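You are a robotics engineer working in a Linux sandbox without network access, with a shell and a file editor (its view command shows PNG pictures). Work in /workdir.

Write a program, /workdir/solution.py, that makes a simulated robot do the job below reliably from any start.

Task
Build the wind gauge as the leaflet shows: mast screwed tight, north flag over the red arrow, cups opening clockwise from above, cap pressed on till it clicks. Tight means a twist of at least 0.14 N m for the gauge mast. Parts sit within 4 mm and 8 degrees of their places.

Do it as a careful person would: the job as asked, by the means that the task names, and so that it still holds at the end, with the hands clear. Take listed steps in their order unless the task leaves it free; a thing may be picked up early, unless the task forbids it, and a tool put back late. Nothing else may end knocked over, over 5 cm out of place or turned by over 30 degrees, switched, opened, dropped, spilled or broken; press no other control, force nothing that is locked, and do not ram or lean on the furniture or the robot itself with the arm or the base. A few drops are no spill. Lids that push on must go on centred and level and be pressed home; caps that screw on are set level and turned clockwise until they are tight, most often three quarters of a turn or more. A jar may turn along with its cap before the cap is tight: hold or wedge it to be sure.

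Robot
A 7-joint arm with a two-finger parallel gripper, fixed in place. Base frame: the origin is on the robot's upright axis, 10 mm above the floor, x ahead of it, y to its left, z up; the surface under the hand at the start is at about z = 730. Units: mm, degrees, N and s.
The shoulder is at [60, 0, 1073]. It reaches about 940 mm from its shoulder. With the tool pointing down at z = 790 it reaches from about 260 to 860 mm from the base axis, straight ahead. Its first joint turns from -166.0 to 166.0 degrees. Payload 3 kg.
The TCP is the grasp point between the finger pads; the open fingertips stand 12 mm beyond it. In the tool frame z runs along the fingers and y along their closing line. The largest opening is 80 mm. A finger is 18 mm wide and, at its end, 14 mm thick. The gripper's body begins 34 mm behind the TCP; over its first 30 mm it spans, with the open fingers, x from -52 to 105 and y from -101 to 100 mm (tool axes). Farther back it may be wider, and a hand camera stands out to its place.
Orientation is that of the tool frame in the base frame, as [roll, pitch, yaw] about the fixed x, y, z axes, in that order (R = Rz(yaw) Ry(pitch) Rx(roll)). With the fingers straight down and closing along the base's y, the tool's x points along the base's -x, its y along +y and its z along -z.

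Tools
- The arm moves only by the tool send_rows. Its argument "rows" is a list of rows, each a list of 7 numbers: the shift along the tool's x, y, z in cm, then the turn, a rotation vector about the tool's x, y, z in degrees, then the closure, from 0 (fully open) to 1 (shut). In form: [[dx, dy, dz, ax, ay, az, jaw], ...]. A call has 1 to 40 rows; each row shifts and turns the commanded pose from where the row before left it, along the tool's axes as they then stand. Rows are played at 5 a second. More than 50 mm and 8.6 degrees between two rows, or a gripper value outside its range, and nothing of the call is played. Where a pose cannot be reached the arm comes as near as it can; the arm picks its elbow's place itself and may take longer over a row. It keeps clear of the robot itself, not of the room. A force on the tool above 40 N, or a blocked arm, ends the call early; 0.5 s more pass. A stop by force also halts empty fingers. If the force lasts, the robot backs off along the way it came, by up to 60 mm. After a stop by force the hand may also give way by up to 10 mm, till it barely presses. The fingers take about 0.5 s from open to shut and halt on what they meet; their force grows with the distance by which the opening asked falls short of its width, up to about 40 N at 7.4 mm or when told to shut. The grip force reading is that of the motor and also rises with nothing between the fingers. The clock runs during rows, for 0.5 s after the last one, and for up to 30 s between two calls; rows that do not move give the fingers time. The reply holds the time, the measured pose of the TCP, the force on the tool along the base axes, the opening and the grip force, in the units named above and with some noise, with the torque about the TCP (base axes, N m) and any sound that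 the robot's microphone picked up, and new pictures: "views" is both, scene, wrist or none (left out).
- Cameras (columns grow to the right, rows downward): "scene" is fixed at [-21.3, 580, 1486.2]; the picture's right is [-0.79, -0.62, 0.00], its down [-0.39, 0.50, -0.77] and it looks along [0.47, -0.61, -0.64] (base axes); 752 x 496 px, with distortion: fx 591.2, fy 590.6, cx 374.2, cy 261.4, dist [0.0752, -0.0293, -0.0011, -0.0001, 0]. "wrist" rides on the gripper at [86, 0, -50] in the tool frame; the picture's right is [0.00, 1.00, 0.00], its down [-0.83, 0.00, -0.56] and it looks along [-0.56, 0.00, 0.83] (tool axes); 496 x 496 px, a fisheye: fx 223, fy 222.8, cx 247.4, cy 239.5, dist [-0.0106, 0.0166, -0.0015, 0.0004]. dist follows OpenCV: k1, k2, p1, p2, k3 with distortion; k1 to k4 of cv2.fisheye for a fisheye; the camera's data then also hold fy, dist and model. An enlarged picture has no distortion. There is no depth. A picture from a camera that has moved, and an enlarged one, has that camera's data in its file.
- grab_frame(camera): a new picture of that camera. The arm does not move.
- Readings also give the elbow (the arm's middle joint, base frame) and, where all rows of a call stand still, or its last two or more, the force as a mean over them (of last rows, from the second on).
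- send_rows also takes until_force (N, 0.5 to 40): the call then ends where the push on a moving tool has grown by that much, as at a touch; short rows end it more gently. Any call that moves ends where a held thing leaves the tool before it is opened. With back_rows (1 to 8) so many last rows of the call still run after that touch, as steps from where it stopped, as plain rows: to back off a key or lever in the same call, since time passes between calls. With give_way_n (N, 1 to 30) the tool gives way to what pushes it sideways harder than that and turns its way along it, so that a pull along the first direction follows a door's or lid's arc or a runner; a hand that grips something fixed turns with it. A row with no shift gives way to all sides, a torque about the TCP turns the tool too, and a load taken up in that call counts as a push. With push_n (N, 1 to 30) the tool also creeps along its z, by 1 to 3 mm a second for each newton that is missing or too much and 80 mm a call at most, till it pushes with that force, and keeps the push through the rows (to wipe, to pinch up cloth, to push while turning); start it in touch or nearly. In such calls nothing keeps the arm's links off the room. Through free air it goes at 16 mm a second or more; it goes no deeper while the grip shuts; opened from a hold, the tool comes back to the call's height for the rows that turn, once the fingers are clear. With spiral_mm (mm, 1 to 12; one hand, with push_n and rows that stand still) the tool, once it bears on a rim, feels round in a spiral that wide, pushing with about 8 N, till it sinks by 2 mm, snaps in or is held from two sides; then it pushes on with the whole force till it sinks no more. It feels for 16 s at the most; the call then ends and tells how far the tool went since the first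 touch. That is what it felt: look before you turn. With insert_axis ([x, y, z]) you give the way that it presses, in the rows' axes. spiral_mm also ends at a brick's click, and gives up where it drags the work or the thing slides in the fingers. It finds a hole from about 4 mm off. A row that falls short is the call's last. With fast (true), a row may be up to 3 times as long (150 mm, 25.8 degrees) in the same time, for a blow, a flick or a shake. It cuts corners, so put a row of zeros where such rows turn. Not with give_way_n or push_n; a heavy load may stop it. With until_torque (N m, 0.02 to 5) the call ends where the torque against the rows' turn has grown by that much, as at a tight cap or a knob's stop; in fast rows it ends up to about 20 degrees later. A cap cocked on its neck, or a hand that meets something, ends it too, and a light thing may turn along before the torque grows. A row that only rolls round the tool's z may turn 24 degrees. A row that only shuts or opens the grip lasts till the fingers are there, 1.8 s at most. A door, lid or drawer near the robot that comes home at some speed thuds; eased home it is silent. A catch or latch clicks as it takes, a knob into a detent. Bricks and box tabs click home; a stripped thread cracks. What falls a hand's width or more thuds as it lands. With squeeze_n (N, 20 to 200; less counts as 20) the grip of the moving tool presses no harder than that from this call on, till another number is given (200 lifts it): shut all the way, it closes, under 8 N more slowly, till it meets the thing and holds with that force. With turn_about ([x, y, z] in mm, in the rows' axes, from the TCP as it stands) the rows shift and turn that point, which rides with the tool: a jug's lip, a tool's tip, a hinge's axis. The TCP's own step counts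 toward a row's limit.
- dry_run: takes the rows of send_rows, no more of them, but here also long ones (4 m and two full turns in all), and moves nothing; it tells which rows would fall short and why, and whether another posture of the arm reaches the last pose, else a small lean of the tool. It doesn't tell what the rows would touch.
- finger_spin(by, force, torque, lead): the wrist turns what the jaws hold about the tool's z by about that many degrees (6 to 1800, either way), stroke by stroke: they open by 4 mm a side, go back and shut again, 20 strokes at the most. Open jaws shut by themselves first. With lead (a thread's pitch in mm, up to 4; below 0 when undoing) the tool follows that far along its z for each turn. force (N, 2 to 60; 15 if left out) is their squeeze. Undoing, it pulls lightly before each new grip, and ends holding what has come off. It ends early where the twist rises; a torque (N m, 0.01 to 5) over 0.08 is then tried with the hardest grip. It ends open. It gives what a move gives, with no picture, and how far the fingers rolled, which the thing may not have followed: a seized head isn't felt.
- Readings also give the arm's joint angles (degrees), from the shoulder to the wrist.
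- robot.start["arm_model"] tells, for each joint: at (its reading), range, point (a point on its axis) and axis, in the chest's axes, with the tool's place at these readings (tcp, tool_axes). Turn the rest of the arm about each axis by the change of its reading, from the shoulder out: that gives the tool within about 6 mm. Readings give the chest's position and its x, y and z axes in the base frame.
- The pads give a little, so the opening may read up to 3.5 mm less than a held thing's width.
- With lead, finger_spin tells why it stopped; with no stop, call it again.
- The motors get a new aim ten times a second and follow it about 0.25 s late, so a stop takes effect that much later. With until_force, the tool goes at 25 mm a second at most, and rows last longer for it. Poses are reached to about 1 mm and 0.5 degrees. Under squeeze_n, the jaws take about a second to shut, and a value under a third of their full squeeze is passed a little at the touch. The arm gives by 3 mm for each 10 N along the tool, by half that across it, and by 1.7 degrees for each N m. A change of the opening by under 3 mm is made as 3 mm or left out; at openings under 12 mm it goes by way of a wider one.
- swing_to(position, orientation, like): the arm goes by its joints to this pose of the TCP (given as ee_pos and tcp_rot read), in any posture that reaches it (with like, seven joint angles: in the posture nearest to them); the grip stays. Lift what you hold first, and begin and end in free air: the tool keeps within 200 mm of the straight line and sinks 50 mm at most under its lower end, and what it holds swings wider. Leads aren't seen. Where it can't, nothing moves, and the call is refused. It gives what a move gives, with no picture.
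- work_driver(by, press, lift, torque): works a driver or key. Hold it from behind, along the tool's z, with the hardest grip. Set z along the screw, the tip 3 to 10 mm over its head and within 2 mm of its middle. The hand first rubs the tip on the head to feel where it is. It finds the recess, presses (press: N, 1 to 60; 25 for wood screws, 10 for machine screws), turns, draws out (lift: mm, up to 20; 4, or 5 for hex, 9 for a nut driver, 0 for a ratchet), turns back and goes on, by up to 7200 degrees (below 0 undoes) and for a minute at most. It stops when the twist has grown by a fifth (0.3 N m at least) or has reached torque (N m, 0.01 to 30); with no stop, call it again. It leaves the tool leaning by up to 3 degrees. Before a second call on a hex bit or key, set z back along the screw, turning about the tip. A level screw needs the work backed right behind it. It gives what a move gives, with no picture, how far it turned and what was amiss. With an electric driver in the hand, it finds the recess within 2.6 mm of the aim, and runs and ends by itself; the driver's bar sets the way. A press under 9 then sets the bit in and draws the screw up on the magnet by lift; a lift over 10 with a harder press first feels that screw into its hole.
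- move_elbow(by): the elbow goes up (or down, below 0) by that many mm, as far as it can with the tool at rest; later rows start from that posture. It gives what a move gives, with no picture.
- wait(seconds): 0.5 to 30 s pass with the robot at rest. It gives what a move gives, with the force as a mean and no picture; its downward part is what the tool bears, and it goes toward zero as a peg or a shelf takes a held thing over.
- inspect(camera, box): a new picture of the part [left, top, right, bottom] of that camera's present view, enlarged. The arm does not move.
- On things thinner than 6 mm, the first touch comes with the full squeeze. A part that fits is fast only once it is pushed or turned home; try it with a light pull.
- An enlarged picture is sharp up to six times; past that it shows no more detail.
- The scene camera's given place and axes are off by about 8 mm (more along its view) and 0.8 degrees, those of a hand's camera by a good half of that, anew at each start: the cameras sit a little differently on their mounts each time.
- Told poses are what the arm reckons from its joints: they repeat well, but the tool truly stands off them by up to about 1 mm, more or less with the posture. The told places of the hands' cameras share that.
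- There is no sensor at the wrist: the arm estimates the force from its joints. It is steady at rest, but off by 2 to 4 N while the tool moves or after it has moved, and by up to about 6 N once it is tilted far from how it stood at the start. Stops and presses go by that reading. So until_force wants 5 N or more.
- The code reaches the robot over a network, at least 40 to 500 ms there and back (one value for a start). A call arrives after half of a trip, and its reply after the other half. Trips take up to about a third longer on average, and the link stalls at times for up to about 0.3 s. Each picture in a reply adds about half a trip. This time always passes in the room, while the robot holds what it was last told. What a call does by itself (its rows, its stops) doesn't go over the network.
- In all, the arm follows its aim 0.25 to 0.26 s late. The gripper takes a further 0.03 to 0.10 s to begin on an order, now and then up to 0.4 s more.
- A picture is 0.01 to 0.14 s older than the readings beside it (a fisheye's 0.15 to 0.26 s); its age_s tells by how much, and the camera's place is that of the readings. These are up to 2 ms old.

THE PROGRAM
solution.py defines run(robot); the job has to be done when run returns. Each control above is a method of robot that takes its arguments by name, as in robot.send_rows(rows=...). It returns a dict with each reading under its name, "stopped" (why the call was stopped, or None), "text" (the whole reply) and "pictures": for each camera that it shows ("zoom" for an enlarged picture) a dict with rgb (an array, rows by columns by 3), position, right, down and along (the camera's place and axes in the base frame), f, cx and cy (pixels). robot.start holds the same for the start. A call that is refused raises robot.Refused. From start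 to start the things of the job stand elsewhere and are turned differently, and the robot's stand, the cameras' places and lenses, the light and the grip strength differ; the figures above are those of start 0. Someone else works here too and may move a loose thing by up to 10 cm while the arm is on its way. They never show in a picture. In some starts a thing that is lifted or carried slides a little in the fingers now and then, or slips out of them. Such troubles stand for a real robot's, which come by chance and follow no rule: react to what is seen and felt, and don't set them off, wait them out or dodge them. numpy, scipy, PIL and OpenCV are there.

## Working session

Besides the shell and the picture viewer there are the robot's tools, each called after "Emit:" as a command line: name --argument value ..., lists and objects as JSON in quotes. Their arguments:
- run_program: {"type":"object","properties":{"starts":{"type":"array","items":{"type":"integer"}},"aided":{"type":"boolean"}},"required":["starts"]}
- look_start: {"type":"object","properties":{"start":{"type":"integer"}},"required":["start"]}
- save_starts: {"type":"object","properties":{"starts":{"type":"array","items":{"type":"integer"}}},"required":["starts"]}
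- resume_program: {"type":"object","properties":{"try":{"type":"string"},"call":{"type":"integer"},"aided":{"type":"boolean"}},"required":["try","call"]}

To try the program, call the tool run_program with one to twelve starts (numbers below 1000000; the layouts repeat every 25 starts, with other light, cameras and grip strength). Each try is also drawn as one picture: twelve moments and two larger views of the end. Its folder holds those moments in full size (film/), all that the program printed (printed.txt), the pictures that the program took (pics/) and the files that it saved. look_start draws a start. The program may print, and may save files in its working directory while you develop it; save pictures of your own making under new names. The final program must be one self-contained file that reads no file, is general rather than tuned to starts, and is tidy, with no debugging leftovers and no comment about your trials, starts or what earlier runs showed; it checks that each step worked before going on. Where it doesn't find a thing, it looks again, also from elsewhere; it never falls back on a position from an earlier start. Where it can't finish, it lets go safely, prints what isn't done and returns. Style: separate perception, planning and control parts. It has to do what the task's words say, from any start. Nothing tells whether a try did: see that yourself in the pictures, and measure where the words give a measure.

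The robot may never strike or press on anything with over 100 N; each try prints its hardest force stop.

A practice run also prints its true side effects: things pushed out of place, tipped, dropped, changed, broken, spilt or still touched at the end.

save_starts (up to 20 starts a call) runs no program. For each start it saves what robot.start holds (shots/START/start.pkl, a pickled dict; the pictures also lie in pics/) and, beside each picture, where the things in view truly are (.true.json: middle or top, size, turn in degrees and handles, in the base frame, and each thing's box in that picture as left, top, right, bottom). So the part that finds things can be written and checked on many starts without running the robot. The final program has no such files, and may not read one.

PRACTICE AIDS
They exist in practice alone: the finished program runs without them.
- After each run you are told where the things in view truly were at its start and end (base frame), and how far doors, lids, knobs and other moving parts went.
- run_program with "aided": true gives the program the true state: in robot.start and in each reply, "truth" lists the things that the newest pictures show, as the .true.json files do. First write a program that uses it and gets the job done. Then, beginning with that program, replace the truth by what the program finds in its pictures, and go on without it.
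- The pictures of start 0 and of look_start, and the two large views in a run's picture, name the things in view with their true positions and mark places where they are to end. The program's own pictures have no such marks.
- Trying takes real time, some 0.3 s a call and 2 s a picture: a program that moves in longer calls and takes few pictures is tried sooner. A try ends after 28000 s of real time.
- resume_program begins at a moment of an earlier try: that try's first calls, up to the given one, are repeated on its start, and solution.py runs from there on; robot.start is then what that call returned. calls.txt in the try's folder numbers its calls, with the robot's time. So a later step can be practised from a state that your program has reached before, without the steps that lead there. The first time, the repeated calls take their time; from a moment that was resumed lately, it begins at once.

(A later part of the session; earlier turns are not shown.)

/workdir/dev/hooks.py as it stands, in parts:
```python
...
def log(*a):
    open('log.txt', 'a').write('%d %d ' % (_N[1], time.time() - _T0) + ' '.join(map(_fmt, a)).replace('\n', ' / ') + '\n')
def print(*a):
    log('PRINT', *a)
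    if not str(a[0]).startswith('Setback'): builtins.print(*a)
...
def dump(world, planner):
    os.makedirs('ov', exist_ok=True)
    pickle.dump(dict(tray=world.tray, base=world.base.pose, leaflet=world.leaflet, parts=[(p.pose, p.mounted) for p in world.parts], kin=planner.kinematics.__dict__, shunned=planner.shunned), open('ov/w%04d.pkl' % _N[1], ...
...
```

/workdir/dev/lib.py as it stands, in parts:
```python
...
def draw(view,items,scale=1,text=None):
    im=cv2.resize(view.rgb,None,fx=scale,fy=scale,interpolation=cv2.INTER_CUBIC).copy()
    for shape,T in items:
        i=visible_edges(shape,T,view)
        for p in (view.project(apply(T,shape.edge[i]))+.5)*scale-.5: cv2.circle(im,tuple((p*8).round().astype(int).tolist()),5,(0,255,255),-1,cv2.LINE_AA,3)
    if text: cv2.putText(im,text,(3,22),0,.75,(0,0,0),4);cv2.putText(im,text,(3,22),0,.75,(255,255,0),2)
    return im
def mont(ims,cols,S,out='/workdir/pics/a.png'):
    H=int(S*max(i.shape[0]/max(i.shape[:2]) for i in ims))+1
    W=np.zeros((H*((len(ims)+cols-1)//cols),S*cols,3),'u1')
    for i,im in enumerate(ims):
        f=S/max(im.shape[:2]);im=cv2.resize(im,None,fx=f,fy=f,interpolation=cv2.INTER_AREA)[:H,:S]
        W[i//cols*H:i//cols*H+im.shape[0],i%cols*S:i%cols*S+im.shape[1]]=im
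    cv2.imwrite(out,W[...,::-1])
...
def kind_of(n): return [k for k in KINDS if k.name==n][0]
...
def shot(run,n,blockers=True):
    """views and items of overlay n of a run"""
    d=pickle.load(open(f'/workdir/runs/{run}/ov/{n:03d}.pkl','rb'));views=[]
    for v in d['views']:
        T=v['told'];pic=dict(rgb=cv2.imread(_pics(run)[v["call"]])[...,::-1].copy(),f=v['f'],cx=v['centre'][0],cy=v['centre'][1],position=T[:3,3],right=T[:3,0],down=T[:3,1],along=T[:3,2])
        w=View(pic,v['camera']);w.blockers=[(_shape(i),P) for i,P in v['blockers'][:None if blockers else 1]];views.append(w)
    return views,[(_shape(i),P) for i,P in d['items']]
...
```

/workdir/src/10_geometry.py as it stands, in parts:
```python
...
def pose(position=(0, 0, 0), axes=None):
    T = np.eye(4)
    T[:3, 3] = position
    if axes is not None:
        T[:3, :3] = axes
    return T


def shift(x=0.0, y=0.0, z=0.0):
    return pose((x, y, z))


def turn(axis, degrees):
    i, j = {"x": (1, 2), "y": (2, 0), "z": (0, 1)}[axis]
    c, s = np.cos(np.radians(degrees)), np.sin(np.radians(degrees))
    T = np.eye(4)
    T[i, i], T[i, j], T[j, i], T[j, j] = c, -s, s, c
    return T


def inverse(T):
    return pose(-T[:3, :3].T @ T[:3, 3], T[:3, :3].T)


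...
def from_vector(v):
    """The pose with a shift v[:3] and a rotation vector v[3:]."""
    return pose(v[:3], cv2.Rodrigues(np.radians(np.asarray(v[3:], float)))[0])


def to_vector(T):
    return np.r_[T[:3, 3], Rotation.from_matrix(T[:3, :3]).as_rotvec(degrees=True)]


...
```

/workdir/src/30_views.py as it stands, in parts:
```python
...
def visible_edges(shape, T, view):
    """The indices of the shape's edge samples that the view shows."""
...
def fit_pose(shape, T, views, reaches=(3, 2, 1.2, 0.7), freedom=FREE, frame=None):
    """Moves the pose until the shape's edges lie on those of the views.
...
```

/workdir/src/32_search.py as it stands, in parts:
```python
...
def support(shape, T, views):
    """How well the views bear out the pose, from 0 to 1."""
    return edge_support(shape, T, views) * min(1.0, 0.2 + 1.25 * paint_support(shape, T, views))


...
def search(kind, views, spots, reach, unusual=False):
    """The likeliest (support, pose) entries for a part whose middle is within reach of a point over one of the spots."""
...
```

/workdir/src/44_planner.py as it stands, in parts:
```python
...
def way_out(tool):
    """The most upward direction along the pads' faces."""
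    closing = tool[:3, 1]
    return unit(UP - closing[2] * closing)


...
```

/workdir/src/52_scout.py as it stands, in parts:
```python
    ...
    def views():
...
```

View /workdir/pics/a.png

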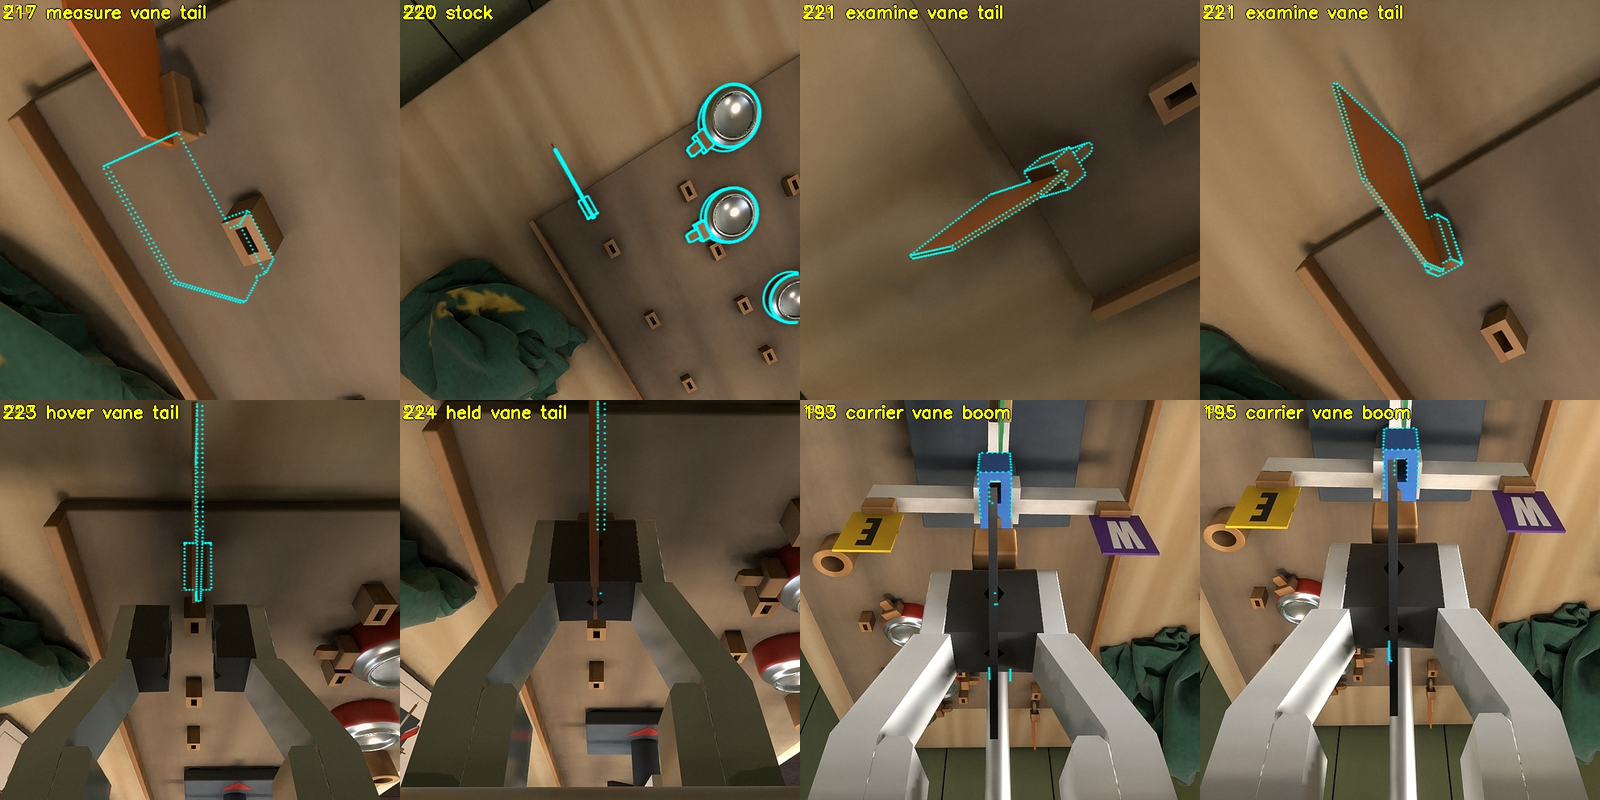

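```bash
cd /workdir && cat > dev/slips.py <<'EOF'
import re,sys,glob,numpy as np
for run in sorted(glob.glob('/workdir/runs/%s_start*'%sys.argv[1])):
    L=open(run+'/log.txt').read().split('\n')
    for i,l in enumerate(L):
        m=re.search(r'#(\d+) held (.*) (\d\.\d\d) \[(.*)\] (.*)',l)
        if m:
            d=np.array(m.group(4).split(),float)
            if np.linalg.norm(d[:3])>2 or np.linalg.norm(d[3:])>3:
                plan=[x for x in L[:i] if 'PLAN' in x][-1]
                nxt=[]
                for x in L[i+1:]:
                    if 'measure' in x or 'examine' in x: break
                    if ' enter ' in x: nxt.append('e'+re.search(r'\[(.*?)\]',x).group(1).split()[2])
                    if ' home ' in x: nxt.append('h'+re.search(r'\[(.*?)\]',x).group(1).split()[2])
                    if 'PRINT' in x: nxt.append('!'+x[-25:-12])
                print(run[-2:],m.group(1),m.group(2).split()[-1],m.group(3),'['+m.group(4)+']',m.group(5),re.search(r'-> (\w+).* (h\d+) c\S+ (\S+)',plan).groups(),' '.join(nxt[:5]))
EOF
python3 dev/slips.py 025 | tr -d "'(),"; sed -n '/^def visible_edges/,/^def fit_pose/p' src/30_views.py;  sed -n '/^def paint_support\|^def colour_support/,/^def showing/p' src/32_search.py; grep -n "^def \|^class " src/32_search.py src/30_views.py
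```

```text
25 62 flag 0.91 [0.6 0.1 0.4 0.2 -3.6 -0.1] 31.50 compass h0 +25>-56 e-13 h-0.2
25 74 flag 0.95 [-2.1 -0.2 1.9 0.1 2.4 0] 31.10 compass h0 -20>+80 e-12 h0.1
25 102 boom 0.88 [4.1 0.1 8.8 0.3 18.3 0.3] 11.50 gauge h1 -25>-24 e-7 h-3.8
25 112 boom 0.91 [1.1 -0 3.5 -0.1 4.4 -0.2] 11.50 gauge h1 -25>-24 e-6.8 !m sticks on i
25 125 boom 0.92 [2.1 0.1 9 -0.1 28.3 -0.4] 11.70 gauge h0 -10>-10 e-7.2 h-4.6
26 172 cup 0.70 [-2 -0.2 1.3 -0.2 0.6 0.1] 55.90 three h7 -5>+81 e-11.9 h-3.7
27 56 flag 0.85 [-0.7 0.2 0.8 -0.3 -3.4 0.9] 18.60 park h2 -25>+2 
27 60 flag 0.69 [-1.3 0.1 1.6 0 0.4 0.3] 31.00 compass h0 -20>+79 e-13.5 h-0.4
27 110 bearing 0.90 [-2.4 0.4 1.5 -0.3 1.3 -1.1] 20.80 gauge h4 +40>+39 e-6.4 h0.4
27 161 sleeve 0.86 [-2 0.2 1.3 0.4 0.4 0.2] 15.20 gauge h10 +0>+0 e-6.9 h1.1
27 265 cap 0.81 [-1.6 0.3 1.4 -0.2 -0.8 -0] 17.10 gauge h4 +5>+5 e-0.9 e-5.7 h-1.5
28 8 flag 0.58 [0.5 -0.1 4.9 0.4 5.3 -1.4] 19.00 park h2 +25>+24 
28 99 bearing 0.89 [-2.4 -0.2 1.2 0.1 2.9 0.6] 20.90 gauge h8 +40>+40 e-7.1 h0.8
28 110 boom 0.84 [-0.6 -0 -0.2 -0 -4.6 -0.4] 11.60 gauge h1 -15>-15 e-7.5 h0.2
28 118 pointer 0.80 [-0.7 -0.4 -1.4 -0.1 3 -0.2] 1.50 vane h0 +0>+0 e-13.9 h-3
32 10 flag 0.58 [0.1 0 4.9 0 1.2 -0.2] 9.20 park h3 -5>-4 
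32 67 flag 0.52 [0.3 -0.1 1.4 0.1 7.1 -1.1] 31.30 park h0 -5>-4 
33 13 cup 0.47 [0.3 0.1 1.5 -0.1 -11.5 -0.3] 56.00 holder h6 +55>-35 e-12.6 h0.4
33 56 flag 0.74 [-1.3 -0 2.1 -0 6.9 -0.2] 31.00 compass h0 -20>+80 e-12.2 h-0.3
33 82 flag 0.85 [-2.3 0 3.6 -0.3 -0.2 0] 31.70 compass h0 +35>+34 e-13.1 h-0.9
33 111 boom 0.82 [-0.8 -0.1 2 0.2 -0.1 0.5] 11.40 gauge h1 -25>-24 e-7.4 h0
33 169 tail 0.85 [0 0.1 8.8 0 -14.2 0.1] 1.00 holder h0 +0>+0 e-12.6 h-2.2
36 57 flag 0.87 [-4.8 -0 0.8 -0.1 0 -0.1] 30.90 compass h0 -20>+79 e-12.9 h-0
36 99 bearing 0.91 [-3.3 -0.7 1.7 0.7 2.1 2.6] 21.10 gauge h10 +40>+39 e-7.3 h-0.2
38 64 flag 0.39 [-0.6 -0.1 -0.5 0.3 3.4 -0.5] 19.50 park h2 +0>+0 
38 71 flag 0.90 [-2.2 -0.2 1.4 -0.1 -1 -0.4] 31.20 compass h0 -20>+79 e-13.2 h-0.3
38 77 flag 0.68 [-0.8 -0.8 -1.1 -0.1 -4.9 -0.4] 1.50 compass h1 -5>-4 e-11.2 h1.9
38 78 flag 0.90 [-1.2 -0.3 -1.8 0 6.7 0.2] 1.50 compass h1 -5>-4 e-11.2 h1.9
38 115 flag 0.55 [0.1 -0.3 5 0.1 -17.5 -3.1] 1.50 compass h1 -14>-3 !o its place i
38 137 tail 0.62 [-0 0.4 1.9 -0.2 -30.1 0.1] 0.90 holder h0 +0>+3 e-12.9 h-4
38 138 tail 0.76 [-4.9 0.3 7.6 0.2 -10.2 -0.2] 0.90 holder h0 +0>+3 e-12.9 h-4
38 179 boom 0.88 [0.9 -1.1 -2.4 0.3 -0.5 0.6] 11.40 gauge h0 +20>+19 !o its place i
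38 204 pointer 0.49 [-1.1 0 -1.1 -0.1 -5.9 -0] 1.50 vane h0 +5>+2 e-4.7 e-4.8 e-4.8 e-11.7 h0.6
38 224 tail 0.54 [-0 0.2 9 -0.2 -18 0.1] 0.90 holder h0 +0>+39 !o its place i
38 232 cup 0.51 [0.5 -0.4 -2.1 0.3 1.2 0.2] 57.60 park h8 +0>+1 
38 241 cup 0.57 [-0.5 -0.1 -0.6 0.3 3.4 -1] 55.80 holder h5 -25>+66 e-12.1 h0.8
38 272 cup 0.62 [1.3 -0.6 -1.7 0.6 0.3 0.8] 55.80 park h9 +0>+0 
39 100 bearing 0.91 [-3.6 0.2 3.6 -0.3 -7.8 -1.3] 19.50 gauge h7 +40>+40 e-4.8 !g sticks on i
39 106 bearing 0.92 [-2.4 -0.3 1.5 0.3 3.1 1.1] 20.60 gauge h9 +40>+39 e-7.2 h-0.7
45 75 flag 0.71 [3.9 0.1 2.8 0.1 1.7 -0.4] 9.10 park h3 +10>+9 
45 79 flag 0.90 [-1.7 0.2 1.3 -0.1 -0.7 -0.3] 31.30 compass h0 +50>-49 e-12.1 h0.1
45 109 bearing 0.88 [-3.4 0.5 1.9 -0.3 5.1 -1.1] 20.90 gauge h6 +35>+37 !o its place i
45 113 bearing 0.93 [-4 0.1 1.9 -0.2 3.7 -0.3] 20.80 gauge h6 +35>+36 e-6.9 h0.1
45 186 cup 0.67 [-0.5 0.2 -0.2 -0.3 -3.2 1.3] 57.60 three h8 +10>-82 e-6.7 e-4.3 e-12.4 h-3.3
48 139 rotor 0.92 [0.7 0.1 10.8 0.2 2.5 0.3] 10.80 gauge h2 +0>+0 e-7.5 h1.3
def visible_edges(shape, T, view):
    """The indices of the shape's edge samples that the view shows."""
    eye = apply(inverse(T), view.eye)
    sight = eye - shape.edge
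    left = np.einsum("nd,nd->n", sight, shape.edge_left) > 0
    right = np.einsum("nd,nd->n", sight, shape.edge_right) > 0
    index = np.flatnonzero((left ^ right) | (left & shape.edge_sharp))
    index = index[view.contains(view.project(apply(T, shape.edge[index])))]
    index = index[~shape.hides(eye, shape.edge[index])]
    return index[~view.hidden(apply(T, shape.edge[index]))]


def visible_skin(shape, T, view):
    """The indices of the shape's skin samples that the view shows."""
    eye = apply(inverse(T), view.eye)
    index = np.flatnonzero(np.einsum("nd,nd->n", unit(eye - shape.skin), shape.skin_normal) > 0.25)
    index = index[view.contains(view.project(apply(T, shape.skin[index])))]
    index = index[~shape.hides(eye, shape.skin[index])]
    return index[~view.hidden(apply(T, shape.skin[index]))]


def edge_pixels(shape, T, view, index):
    """The pixels of these edge samples and the unit normals of their edges in the picture."""
    points = apply(T, shape.edge[index])
    pixels = view.project(points)
    along = unit(view.project(points + 0.1 * shape.edge_along[index] @ T[:3, :3].T) - pixels)
    return pixels, along[:, ::-1] * (1, -1)


@dataclass
class EdgeMatch:
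    """Edge samples of a shape and the picture's edges found next to them."""
    view: View
    index: np.ndarray
    points: np.ndarray
    normals: np.ndarray
    targets: np.ndarray
    weights: np.ndarray
    scale: float

    def misses(self, T):
        """How far each sample lies from its edge, in pixels."""
        return np.sum(self.view.project(apply(T, self.points)) * self.normals, axis=1) - self.targets


def match_edges(shape, T, view, reach, index=None):
    """Looks up to reach mm to both sides of each visible edge for a step in colour."""
    index = visible_edges(shape, T, view) if index is None else index
    scale = view.pixels_per_mm(apply(T, shape.middle))
    if len(index) == 0:
        return EdgeMatch(view, index, np.zeros((0, 3)), np.zeros((0, 2)), np.zeros(0), np.zeros(0), scale)
    pixels, normals = edge_pixels(shape, T, view, index)
    span = int(np.clip(np.ceil(reach * scale), 2, 40))
    steps = np.arange(-span - 2, span + 3)
    line = pixels[:, None] + steps[:, None] * normals[:, None]
    side = 1.5 * (normals[:, ::-1] * (1, -1))[:, None]
    before, middle, after = (sample(view.tone, line + k * side) for k in (-1, 0, 1))
    profile = (before + middle + after) / 3
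    across = np.linalg.norm(profile[:, 2:] - profile[:, :-2], axis=2) / 2
    lengthwise = np.linalg.norm(after - before, axis=2)[:, 2:-2] / 3
    low, peak, high = across[:, :-2], across[:, 1:-1], across[:, 2:]
    strength = np.where((peak >= low) & (peak > high), np.maximum(peak - lengthwise - 1.0, 0), 0)
    merit = strength / (strength + 5.0) * np.exp(-0.7 * (steps[2:-2] / span) ** 2)
    row, best = np.arange(len(index)), merit.argmax(axis=1)
    low, peak, high, strength = (a[row, best] for a in (low, peak, high, strength))
    offsets = steps[2:-2][best] + np.clip(0.5 * (high - low) / np.maximum(2 * peak - low - high, 1e-6), -1, 1)
    targets = np.sum(pixels * normals, axis=1) + offsets
    return EdgeMatch(view, index, shape.edge[index], normals, targets, strength / (strength + 2.0), scale)


FREE = (30, 30, 30, 40, 40, 40)
LEVEL = (30, 30, 30, 0.01, 0.01, 40)
ARM_ERROR = (0.6, 0.6, 0.6, 0.01, 0.01, 0.01)
VIEW_TRUST = 100.0


def edge_support(shape, T, views):
    """The share of the shape's visible edges that the views show at this pose, give or take the arm's own error."""
    shares = []
    for view in views:
        P = fit_pose(shape, T, [view], (1.2,), ARM_ERROR) if len(views) > 1 else T
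        match = match_edges(shape, P, view, 0.7)
        if len(match.index) >= 12:
            width = max(1.0, 0.35 * match.scale)
            shares.append(np.mean(np.minimum(1.5 * match.weights, 1) * np.exp(-0.5 * (match.misses(P) / width) ** 2)))
    return float(np.mean(shares)) if shares else 0.0


def fit_pose(shape, T, views, reaches=(3, 2, 1.2, 0.7), freedom=FREE, frame=None):
def paint_support(shape, T, views):
    """The share of the shape's visible paint that the views show at this pose; its main paint has to show, too."""
    paints = paint_numbers(shape)
    numbers, values = [], []
    for view in views:
        index = visible_skin(shape, T, view)
        index = index[paints[index] >= 0]
        x, y = view.project(apply(T, shape.skin[index])).round().astype(int).T
        numbers.extend(paints[index])
        values.extend(view.paints[paints[index], y, x])
    if not values:
        return 0.7
    main = np.array(values)[np.equal(numbers, main_paint(paints))]
    return float(min(np.mean(values), np.mean(main) + 0.1 if len(main) >= 20 else 1))


def support(shape, T, views):
    """How well the views bear out the pose, from 0 to 1."""
    return edge_support(shape, T, views) * min(1.0, 0.2 + 1.25 * paint_support(shape, T, views))


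def resting_turns(kind, unusual):
    """Orientations in which the part rests on a level top; unusual ones are those of a fallen or leaning part."""
    def all_round(rest, period, spacing):
        count = int(np.radians(period) * kind.shape.radius / spacing) + 1
        return [turn("z", yaw) @ rest for yaw in np.linspace(0, period, count, endpoint=False)]

    turns = []
    for rest in kind.falls if unusual else kind.rests:
        turns += all_round(rest, kind.period if abs(rest[2, 2]) > 0.99 else 360, 4.5)
    if unusual and kind.period:
        for rest, lean in itertools.product(kind.rests, (22, 45) if kind.shape.radius < 60 else (9,)):
            for way in np.arange(0, kind.period if rest[2, 2] > 0.99 else 360, 45):
                turns += all_round(turn("x", lean) @ turn("z", way) @ rest, 360, 6.5)
    return turns


def set_down(shape, turned, spot):
    """The pose with this orientation whose middle is over the spot and whose lowest point is on its level."""
    middle = apply(turned, shape.middle)
    return shift(spot[0] - middle[0], spot[1] - middle[1], spot[2] - (shape.corners @ turned[2, :3]).min()) @ turned


def showing(views, point, border=2):
src/32_search.py:20:def paint_maps(rgb):
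src/32_search.py:31:def edge_maps(tone):
src/32_search.py:40:def paint_numbers(shape):
src/32_search.py:46:def main_paint(numbers):
src/32_search.py:50:class Clues:
src/32_search.py:82:def thinned(index, count):
src/32_search.py:86:class Template:
src/32_search.py:135:def paint_support(shape, T, views):
src/32_search.py:151:def support(shape, T, views):
src/32_search.py:156:def resting_turns(kind, unusual):
src/32_search.py:172:def set_down(shape, turned, spot):
src/32_search.py:178:def showing(views, point, border=2):
src/32_search.py:186:def distinct(scored, shape, count, at_one_place):
src/32_search.py:200:def refine(shape, T, views, reaches=(3.5, 2.5, 1.5, 1.0, 0.7)):
src/32_search.py:207:def ring_evidence(T, views):
src/32_search.py:221:def right_side_up(fit, views):
src/32_search.py:228:def arrow_north(fit, views):
src/32_search.py:239:def search(kind, views, spots, reach, unusual=False):
src/32_search.py:258:def red_spots(view, level):
src/30_views.py:7:def camera_pose(picture):
src/30_views.py:11:def lens_pixels(lens, points):
src/30_views.py:26:class View:
src/30_views.py:93:def sample(image, pixels):
src/30_views.py:98:def visible_edges(shape, T, view):
src/30_views.py:110:def visible_skin(shape, T, view):
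src/30_views.py:119:def edge_pixels(shape, T, view, index):
src/30_views.py:128:class EdgeMatch:
src/30_views.py:143:def match_edges(shape, T, view, reach, index=None):
src/30_views.py:174:def edge_support(shape, T, views):
src/30_views.py:186:def fit_pose(shape, T, views, reaches=(3, 2, 1.2, 0.7), freedom=FREE, frame=None):
src/30_views.py:214:def _slopes(match, T, frame, pivot):
```

```bash
cd /workdir && cat > dev/heldset.py <<'EOF'
exec(open('/workdir/dev/lib.py').read())
import re
from multiprocessing import Pool
def cases(run):
    io=open(f'/workdir/runs/{run}/io.txt').read().split('\n')
    for l in open(f'/workdir/runs/{run}/log.txt'):
        m=re.search(r'^(\d+) \d+ #(\d+) held (.*) (\d\.\d\d) \[(.*)\] (.*)',l)
        if m:
            t=io[int(m.group(1))-2];g=lambda k:np.array(re.search(k+r': \[(.*?)\]',t).group(1).split(','),float)
            tool=pose(g('ee_pos'),Rotation.from_euler('xyz',g('tcp_rot'),degrees=True).as_matrix())
            yield run,int(m.group(2)),m.group(3),np.array(m.group(5).split(),float),tool
def load(c):
    run,n,name,d,tool=c;views,items=shot(run,n)
    return kind_of(name),inverse(from_vector(d))@inverse(tool)@items[0][1],tool,views[0]
EOF
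cat > /tmp/t.py <<'EOF'
exec(open('/workdir/dev/heldset.py').read())
def one(c):
    kind,held,tool,view=load(c)
    def fitted(T, reach, freedom):
        T = fit_pose(kind.shape, tool @ T, [view], (reach, 0.6 * reach, 0.7, 0.5), freedom, tool)
        return support(kind.shape, T, [view]), len(visible_edges(kind.shape,T,view)), to_vector(inverse(tool)@T@inverse(held))
    down = -tool[:3, :3].T @ way_out(tool)
    out=[('t',0,0)+fitted(held,1.8,(.7,.7,.7,.5,.5,.5)),('l',0,0)+fitted(held,2.5,(.7,.7,.7,2,.5,2))]
    for slide,swing in itertools.product((0, 2, 5, 8, 11, 14), (0, -4, 4, -10, 10, -18, 18, -30, 30)):
        out.append(('o',slide,swing)+fitted(shift(*down * slide) @ turn("y", swing) @ held, 3.0, (2, 0.7, 2, 2, 3, 2)))
    return c[:4],out
cs=[c for r in sorted(glob.glob('/workdir/runs/025_*')) for c in cases(os.path.basename(r))]
print(len(cs))
pickle.dump(Pool(2).map(one,cs),open('/tmp/held.pkl','wb'))
EOF
time python3 /tmp/t.py
```

```text
617
real	4m13.385s
user	8m7.489s
sys	0m6.284s
```

```bash
cd /workdir && cat > /tmp/t2.py <<'EOF'
import pickle,numpy as np
R=pickle.load(open('/tmp/held.pkl','rb'))
f=lambda o:'%.2f n%d [%.0f %.0f %+.0f]'%(o[3],o[4],o[5][0],o[5][2],o[5][4])
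for (run,n,name,d),out in R:
    t,l=out[:2];s=max((o for o in out[2:] if abs(o[5][4])<5),key=lambda o:o[3]);w=max(out[2:],key=lambda o:o[3])
    if w[3]>1.1*t[3]+.08 or t[3]<.4: print(run[-2:],n,name.split()[-1][:4],'t %.2f n%d l %.2f |'%(t[3],t[4],l[3]),f(s),'|',f(w) if w is not s else '')
EOF
python3 /tmp/t2.py
```

```text
25 6 flag t 0.60 n140 l 0.62 | 0.78 n139 [0 -0 -1] | 
25 9 cup t 0.46 n267 l 0.48 | 0.63 n267 [1 -0 -0] | 
25 61 flag t 0.68 n162 l 0.72 | 0.83 n166 [0 -0 -1] | 
25 62 flag t 0.64 n164 l 0.64 | 0.91 n163 [1 0 -4] | 
25 74 flag t 0.43 n118 l 0.43 | 0.92 n116 [-2 2 +2] | 
25 102 boom t 0.68 n139 l 0.70 | 0.72 n137 [-0 0 -0] | 0.89 n216 [5 8 +18]
25 112 boom t 0.23 n100 l 0.52 | 0.55 n138 [1 1 +0] | 0.76 n26 [3 5 +9]
25 118 boom t 0.64 n224 l 0.65 | 0.65 n224 [0 0 -0] | 0.90 n242 [1 11 +29]
25 119 boom t 0.65 n222 l 0.65 | 0.65 n222 [-0 -0 -0] | 0.91 n220 [2 9 +29]
25 124 boom t 0.67 n224 l 0.68 | 0.69 n225 [-0 0 -0] | 0.88 n238 [2 9 +28]
25 125 boom t 0.58 n225 l 0.58 | 0.59 n226 [-0 -0 -0] | 0.94 n218 [2 9 +28]
27 56 flag t 0.51 n101 l 0.51 | 0.82 n102 [-0 1 -3] | 
27 60 flag t 0.34 n118 l 0.33 | 0.64 n116 [-1 1 +0] | 
27 110 bear t 0.70 n81 l 0.70 | 0.87 n83 [-4 3 -1] | 0.87 n81 [-4 3 -11]
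27 161 slee t 0.66 n125 l 0.68 | 0.81 n125 [-1 1 -0] | 
27 179 cup t 0.47 n311 l 0.49 | 0.60 n299 [-0 1 -2] | 
27 200 cup t 0.38 n287 l 0.38 | 0.39 n287 [-0 1 +0] | 0.43 n308 [-1 -1 +10]
27 218 cup t 0.40 n290 l 0.39 | 0.37 n303 [-1 0 +4] | 0.41 n332 [4 4 -30]
27 220 cup t 0.38 n290 l 0.39 | 0.39 n304 [-0 -0 +4] | 0.42 n334 [4 4 -30]
28 8 flag t 0.33 n91 l 0.43 | 0.46 n93 [0 -0 +0] | 0.47 n95 [-1 6 +18]
28 110 boom t 0.35 n219 l 0.37 | 0.83 n231 [-0 -0 -5] | 0.84 n228 [2 10 +29]
28 180 cup t 0.45 n280 l 0.48 | 0.63 n290 [0 1 -0] | 
32 10 flag t 0.34 n57 l 0.35 | 0.54 n58 [0 5 +1] | 
32 42 flag t 0.68 n124 l 0.68 | 0.84 n124 [1 0 -0] | 
32 67 flag t 0.37 n172 l 0.37 | 0.38 n166 [0 -1 -0] | 0.47 n185 [0 2 +8]
33 11 cup t 0.39 n280 l 0.39 | 0.46 n282 [-1 -0 +4] | 0.47 n276 [0 1 -11]
33 13 cup t 0.37 n280 l 0.35 | 0.47 n269 [-0 -0 -4] | 
33 56 flag t 0.50 n125 l 0.50 | 0.62 n125 [0 -0 -2] | 0.69 n120 [-1 2 +8]
33 73 flag t 0.37 n118 l 0.37 | 0.38 n118 [-0 0 +1] | 
33 82 flag t 0.53 n126 l 0.54 | 0.84 n129 [-3 4 -0] | 
33 111 boom t 0.41 n117 l 0.42 | 0.83 n117 [-0 2 -0] | 
33 169 tail t 0.53 n153 l 0.52 | 0.67 n157 [-0 5 -5] | 0.82 n172 [0 8 -16]
36 57 flag t 0.33 n128 l 0.33 | 0.87 n126 [-5 1 +0] | 
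36 149 roto t 0.62 n249 l 0.73 | 0.79 n256 [0 -1 -0] | 
38 64 flag t 0.08 n127 l 0.14 | 0.37 n134 [-0 -1 +3] | 
38 69 flag t 0.44 n127 l 0.44 | 0.71 n128 [0 -0 +3] | 
38 77 flag t 0.47 n151 l 0.51 | 0.67 n170 [-1 -1 -5] | 
38 115 flag t 0.40 n148 l 0.33 | 0.40 n148 [-0 -0 +4] | 0.49 n114 [0 8 -30]
38 119 slee t 0.28 n124 l 0.33 | 0.55 n135 [0 -1 +1] | 
38 127 boom t 0.45 n181 l 0.44 | 0.71 n182 [-0 -1 -0] | 
38 137 tail t 0.41 n187 l 0.43 | 0.46 n187 [-0 5 -4] | 0.62 n153 [-0 2 -30]
38 138 tail t 0.56 n128 l 0.59 | 0.68 n134 [-6 9 -4] | 0.77 n114 [-6 9 -10]
38 142 flag t 0.48 n143 l 0.54 | 0.65 n142 [-1 0 -1] | 
38 171 boom t 0.72 n183 l 0.72 | 0.89 n183 [0 -1 -0] | 
38 175 boom t 0.57 n183 l 0.71 | 0.88 n183 [1 -1 -0] | 
38 179 boom t 0.38 n182 l 0.41 | 0.61 n182 [-0 -1 +1] | 
38 191 poin t 0.32 n165 l 0.32 | 0.33 n163 [0 0 +4] | 0.37 n190 [-1 5 +18]
38 192 poin t 0.37 n163 l 0.37 | 0.37 n163 [-0 -0 -4] | 0.39 n149 [-1 11 -30]
38 202 poin t 0.38 n165 l 0.28 | 0.30 n114 [0 0 -0] | 0.39 n171 [0 0 +10]
38 204 poin t 0.40 n165 l 0.40 | 0.41 n163 [-0 -0 -4] | 0.44 n146 [-1 11 -31]
38 210 poin t 0.39 n158 l 0.29 | 0.29 n109 [0 -0 -0] | 0.43 n213 [-0 2 +29]
38 212 poin t 0.32 n100 l 0.44 | 0.46 n151 [-0 -0 -0] | 
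38 224 tail t 0.36 n92 l 0.36 | 0.49 n109 [-0 5 -4] | 0.53 n79 [-0 8 -30]
38 232 cup t 0.37 n296 l 0.39 | 0.47 n289 [-0 -2 +1] | 
38 241 cup t 0.24 n246 l 0.23 | 0.58 n251 [-0 -1 +3] | 
38 242 cup t 0.37 n255 l 0.45 | 0.55 n255 [1 1 +0] | 
38 262 cup t 0.48 n272 l 0.59 | 0.65 n269 [-0 -0 +1] | 
38 292 roto t 0.52 n163 l 0.68 | 0.80 n175 [-0 -1 +0] | 
39 100 bear t 0.72 n74 l 0.72 | 0.87 n80 [-4 3 -5] | 0.89 n56 [-3 4 -10]
45 59 flag t 0.51 n120 l 0.52 | 0.67 n118 [-0 1 -0] | 
45 75 flag t 0.36 n97 l 0.36 | 0.42 n97 [-0 2 +4] | 0.44 n97 [-0 9 +18]
45 79 flag t 0.67 n160 l 0.69 | 0.89 n166 [-2 1 -0] | 
45 87 flag t 0.60 n118 l 0.60 | 0.79 n118 [-0 1 +1] | 
45 109 bear t 0.62 n85 l 0.60 | 0.86 n84 [-4 2 +3] | 
45 113 bear t 0.63 n80 l 0.64 | 0.91 n82 [-4 2 +3] | 
48 34 flag t 0.26 n124 l 0.25 | 0.25 n124 [-0 -0 -0] | 
48 67 flag t 0.26 n118 l 0.26 | 0.27 n118 [-0 0 +0] | 
48 139 roto t 0.16 n174 l 0.20 | 0.92 n206 [1 11 +2] | 
48 173 cup t 0.35 n348 l 0.35 | 0.44 n347 [1 0 -0] | 
```

```bash
cd /workdir && cat > /tmp/t.py <<'EOF'
exec(open('/workdir/dev/heldset.py').read())
ims=[]
for s,n in ((33,169),(38,137),(38,138),(38,115),(38,191),(38,64),(48,34),(28,8)):
    c=[c for c in cases(f'025_start{s}') if c[1]==n][0];kind,held,tool,view=load(c)
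    ims.append(draw(view,[(kind.shape,tool@held)],1,f'{s} {n}')[:520,120:-120])
mont(ims,4,480)
EOF
python3 /tmp/t.py
```

```text
(no output)
```

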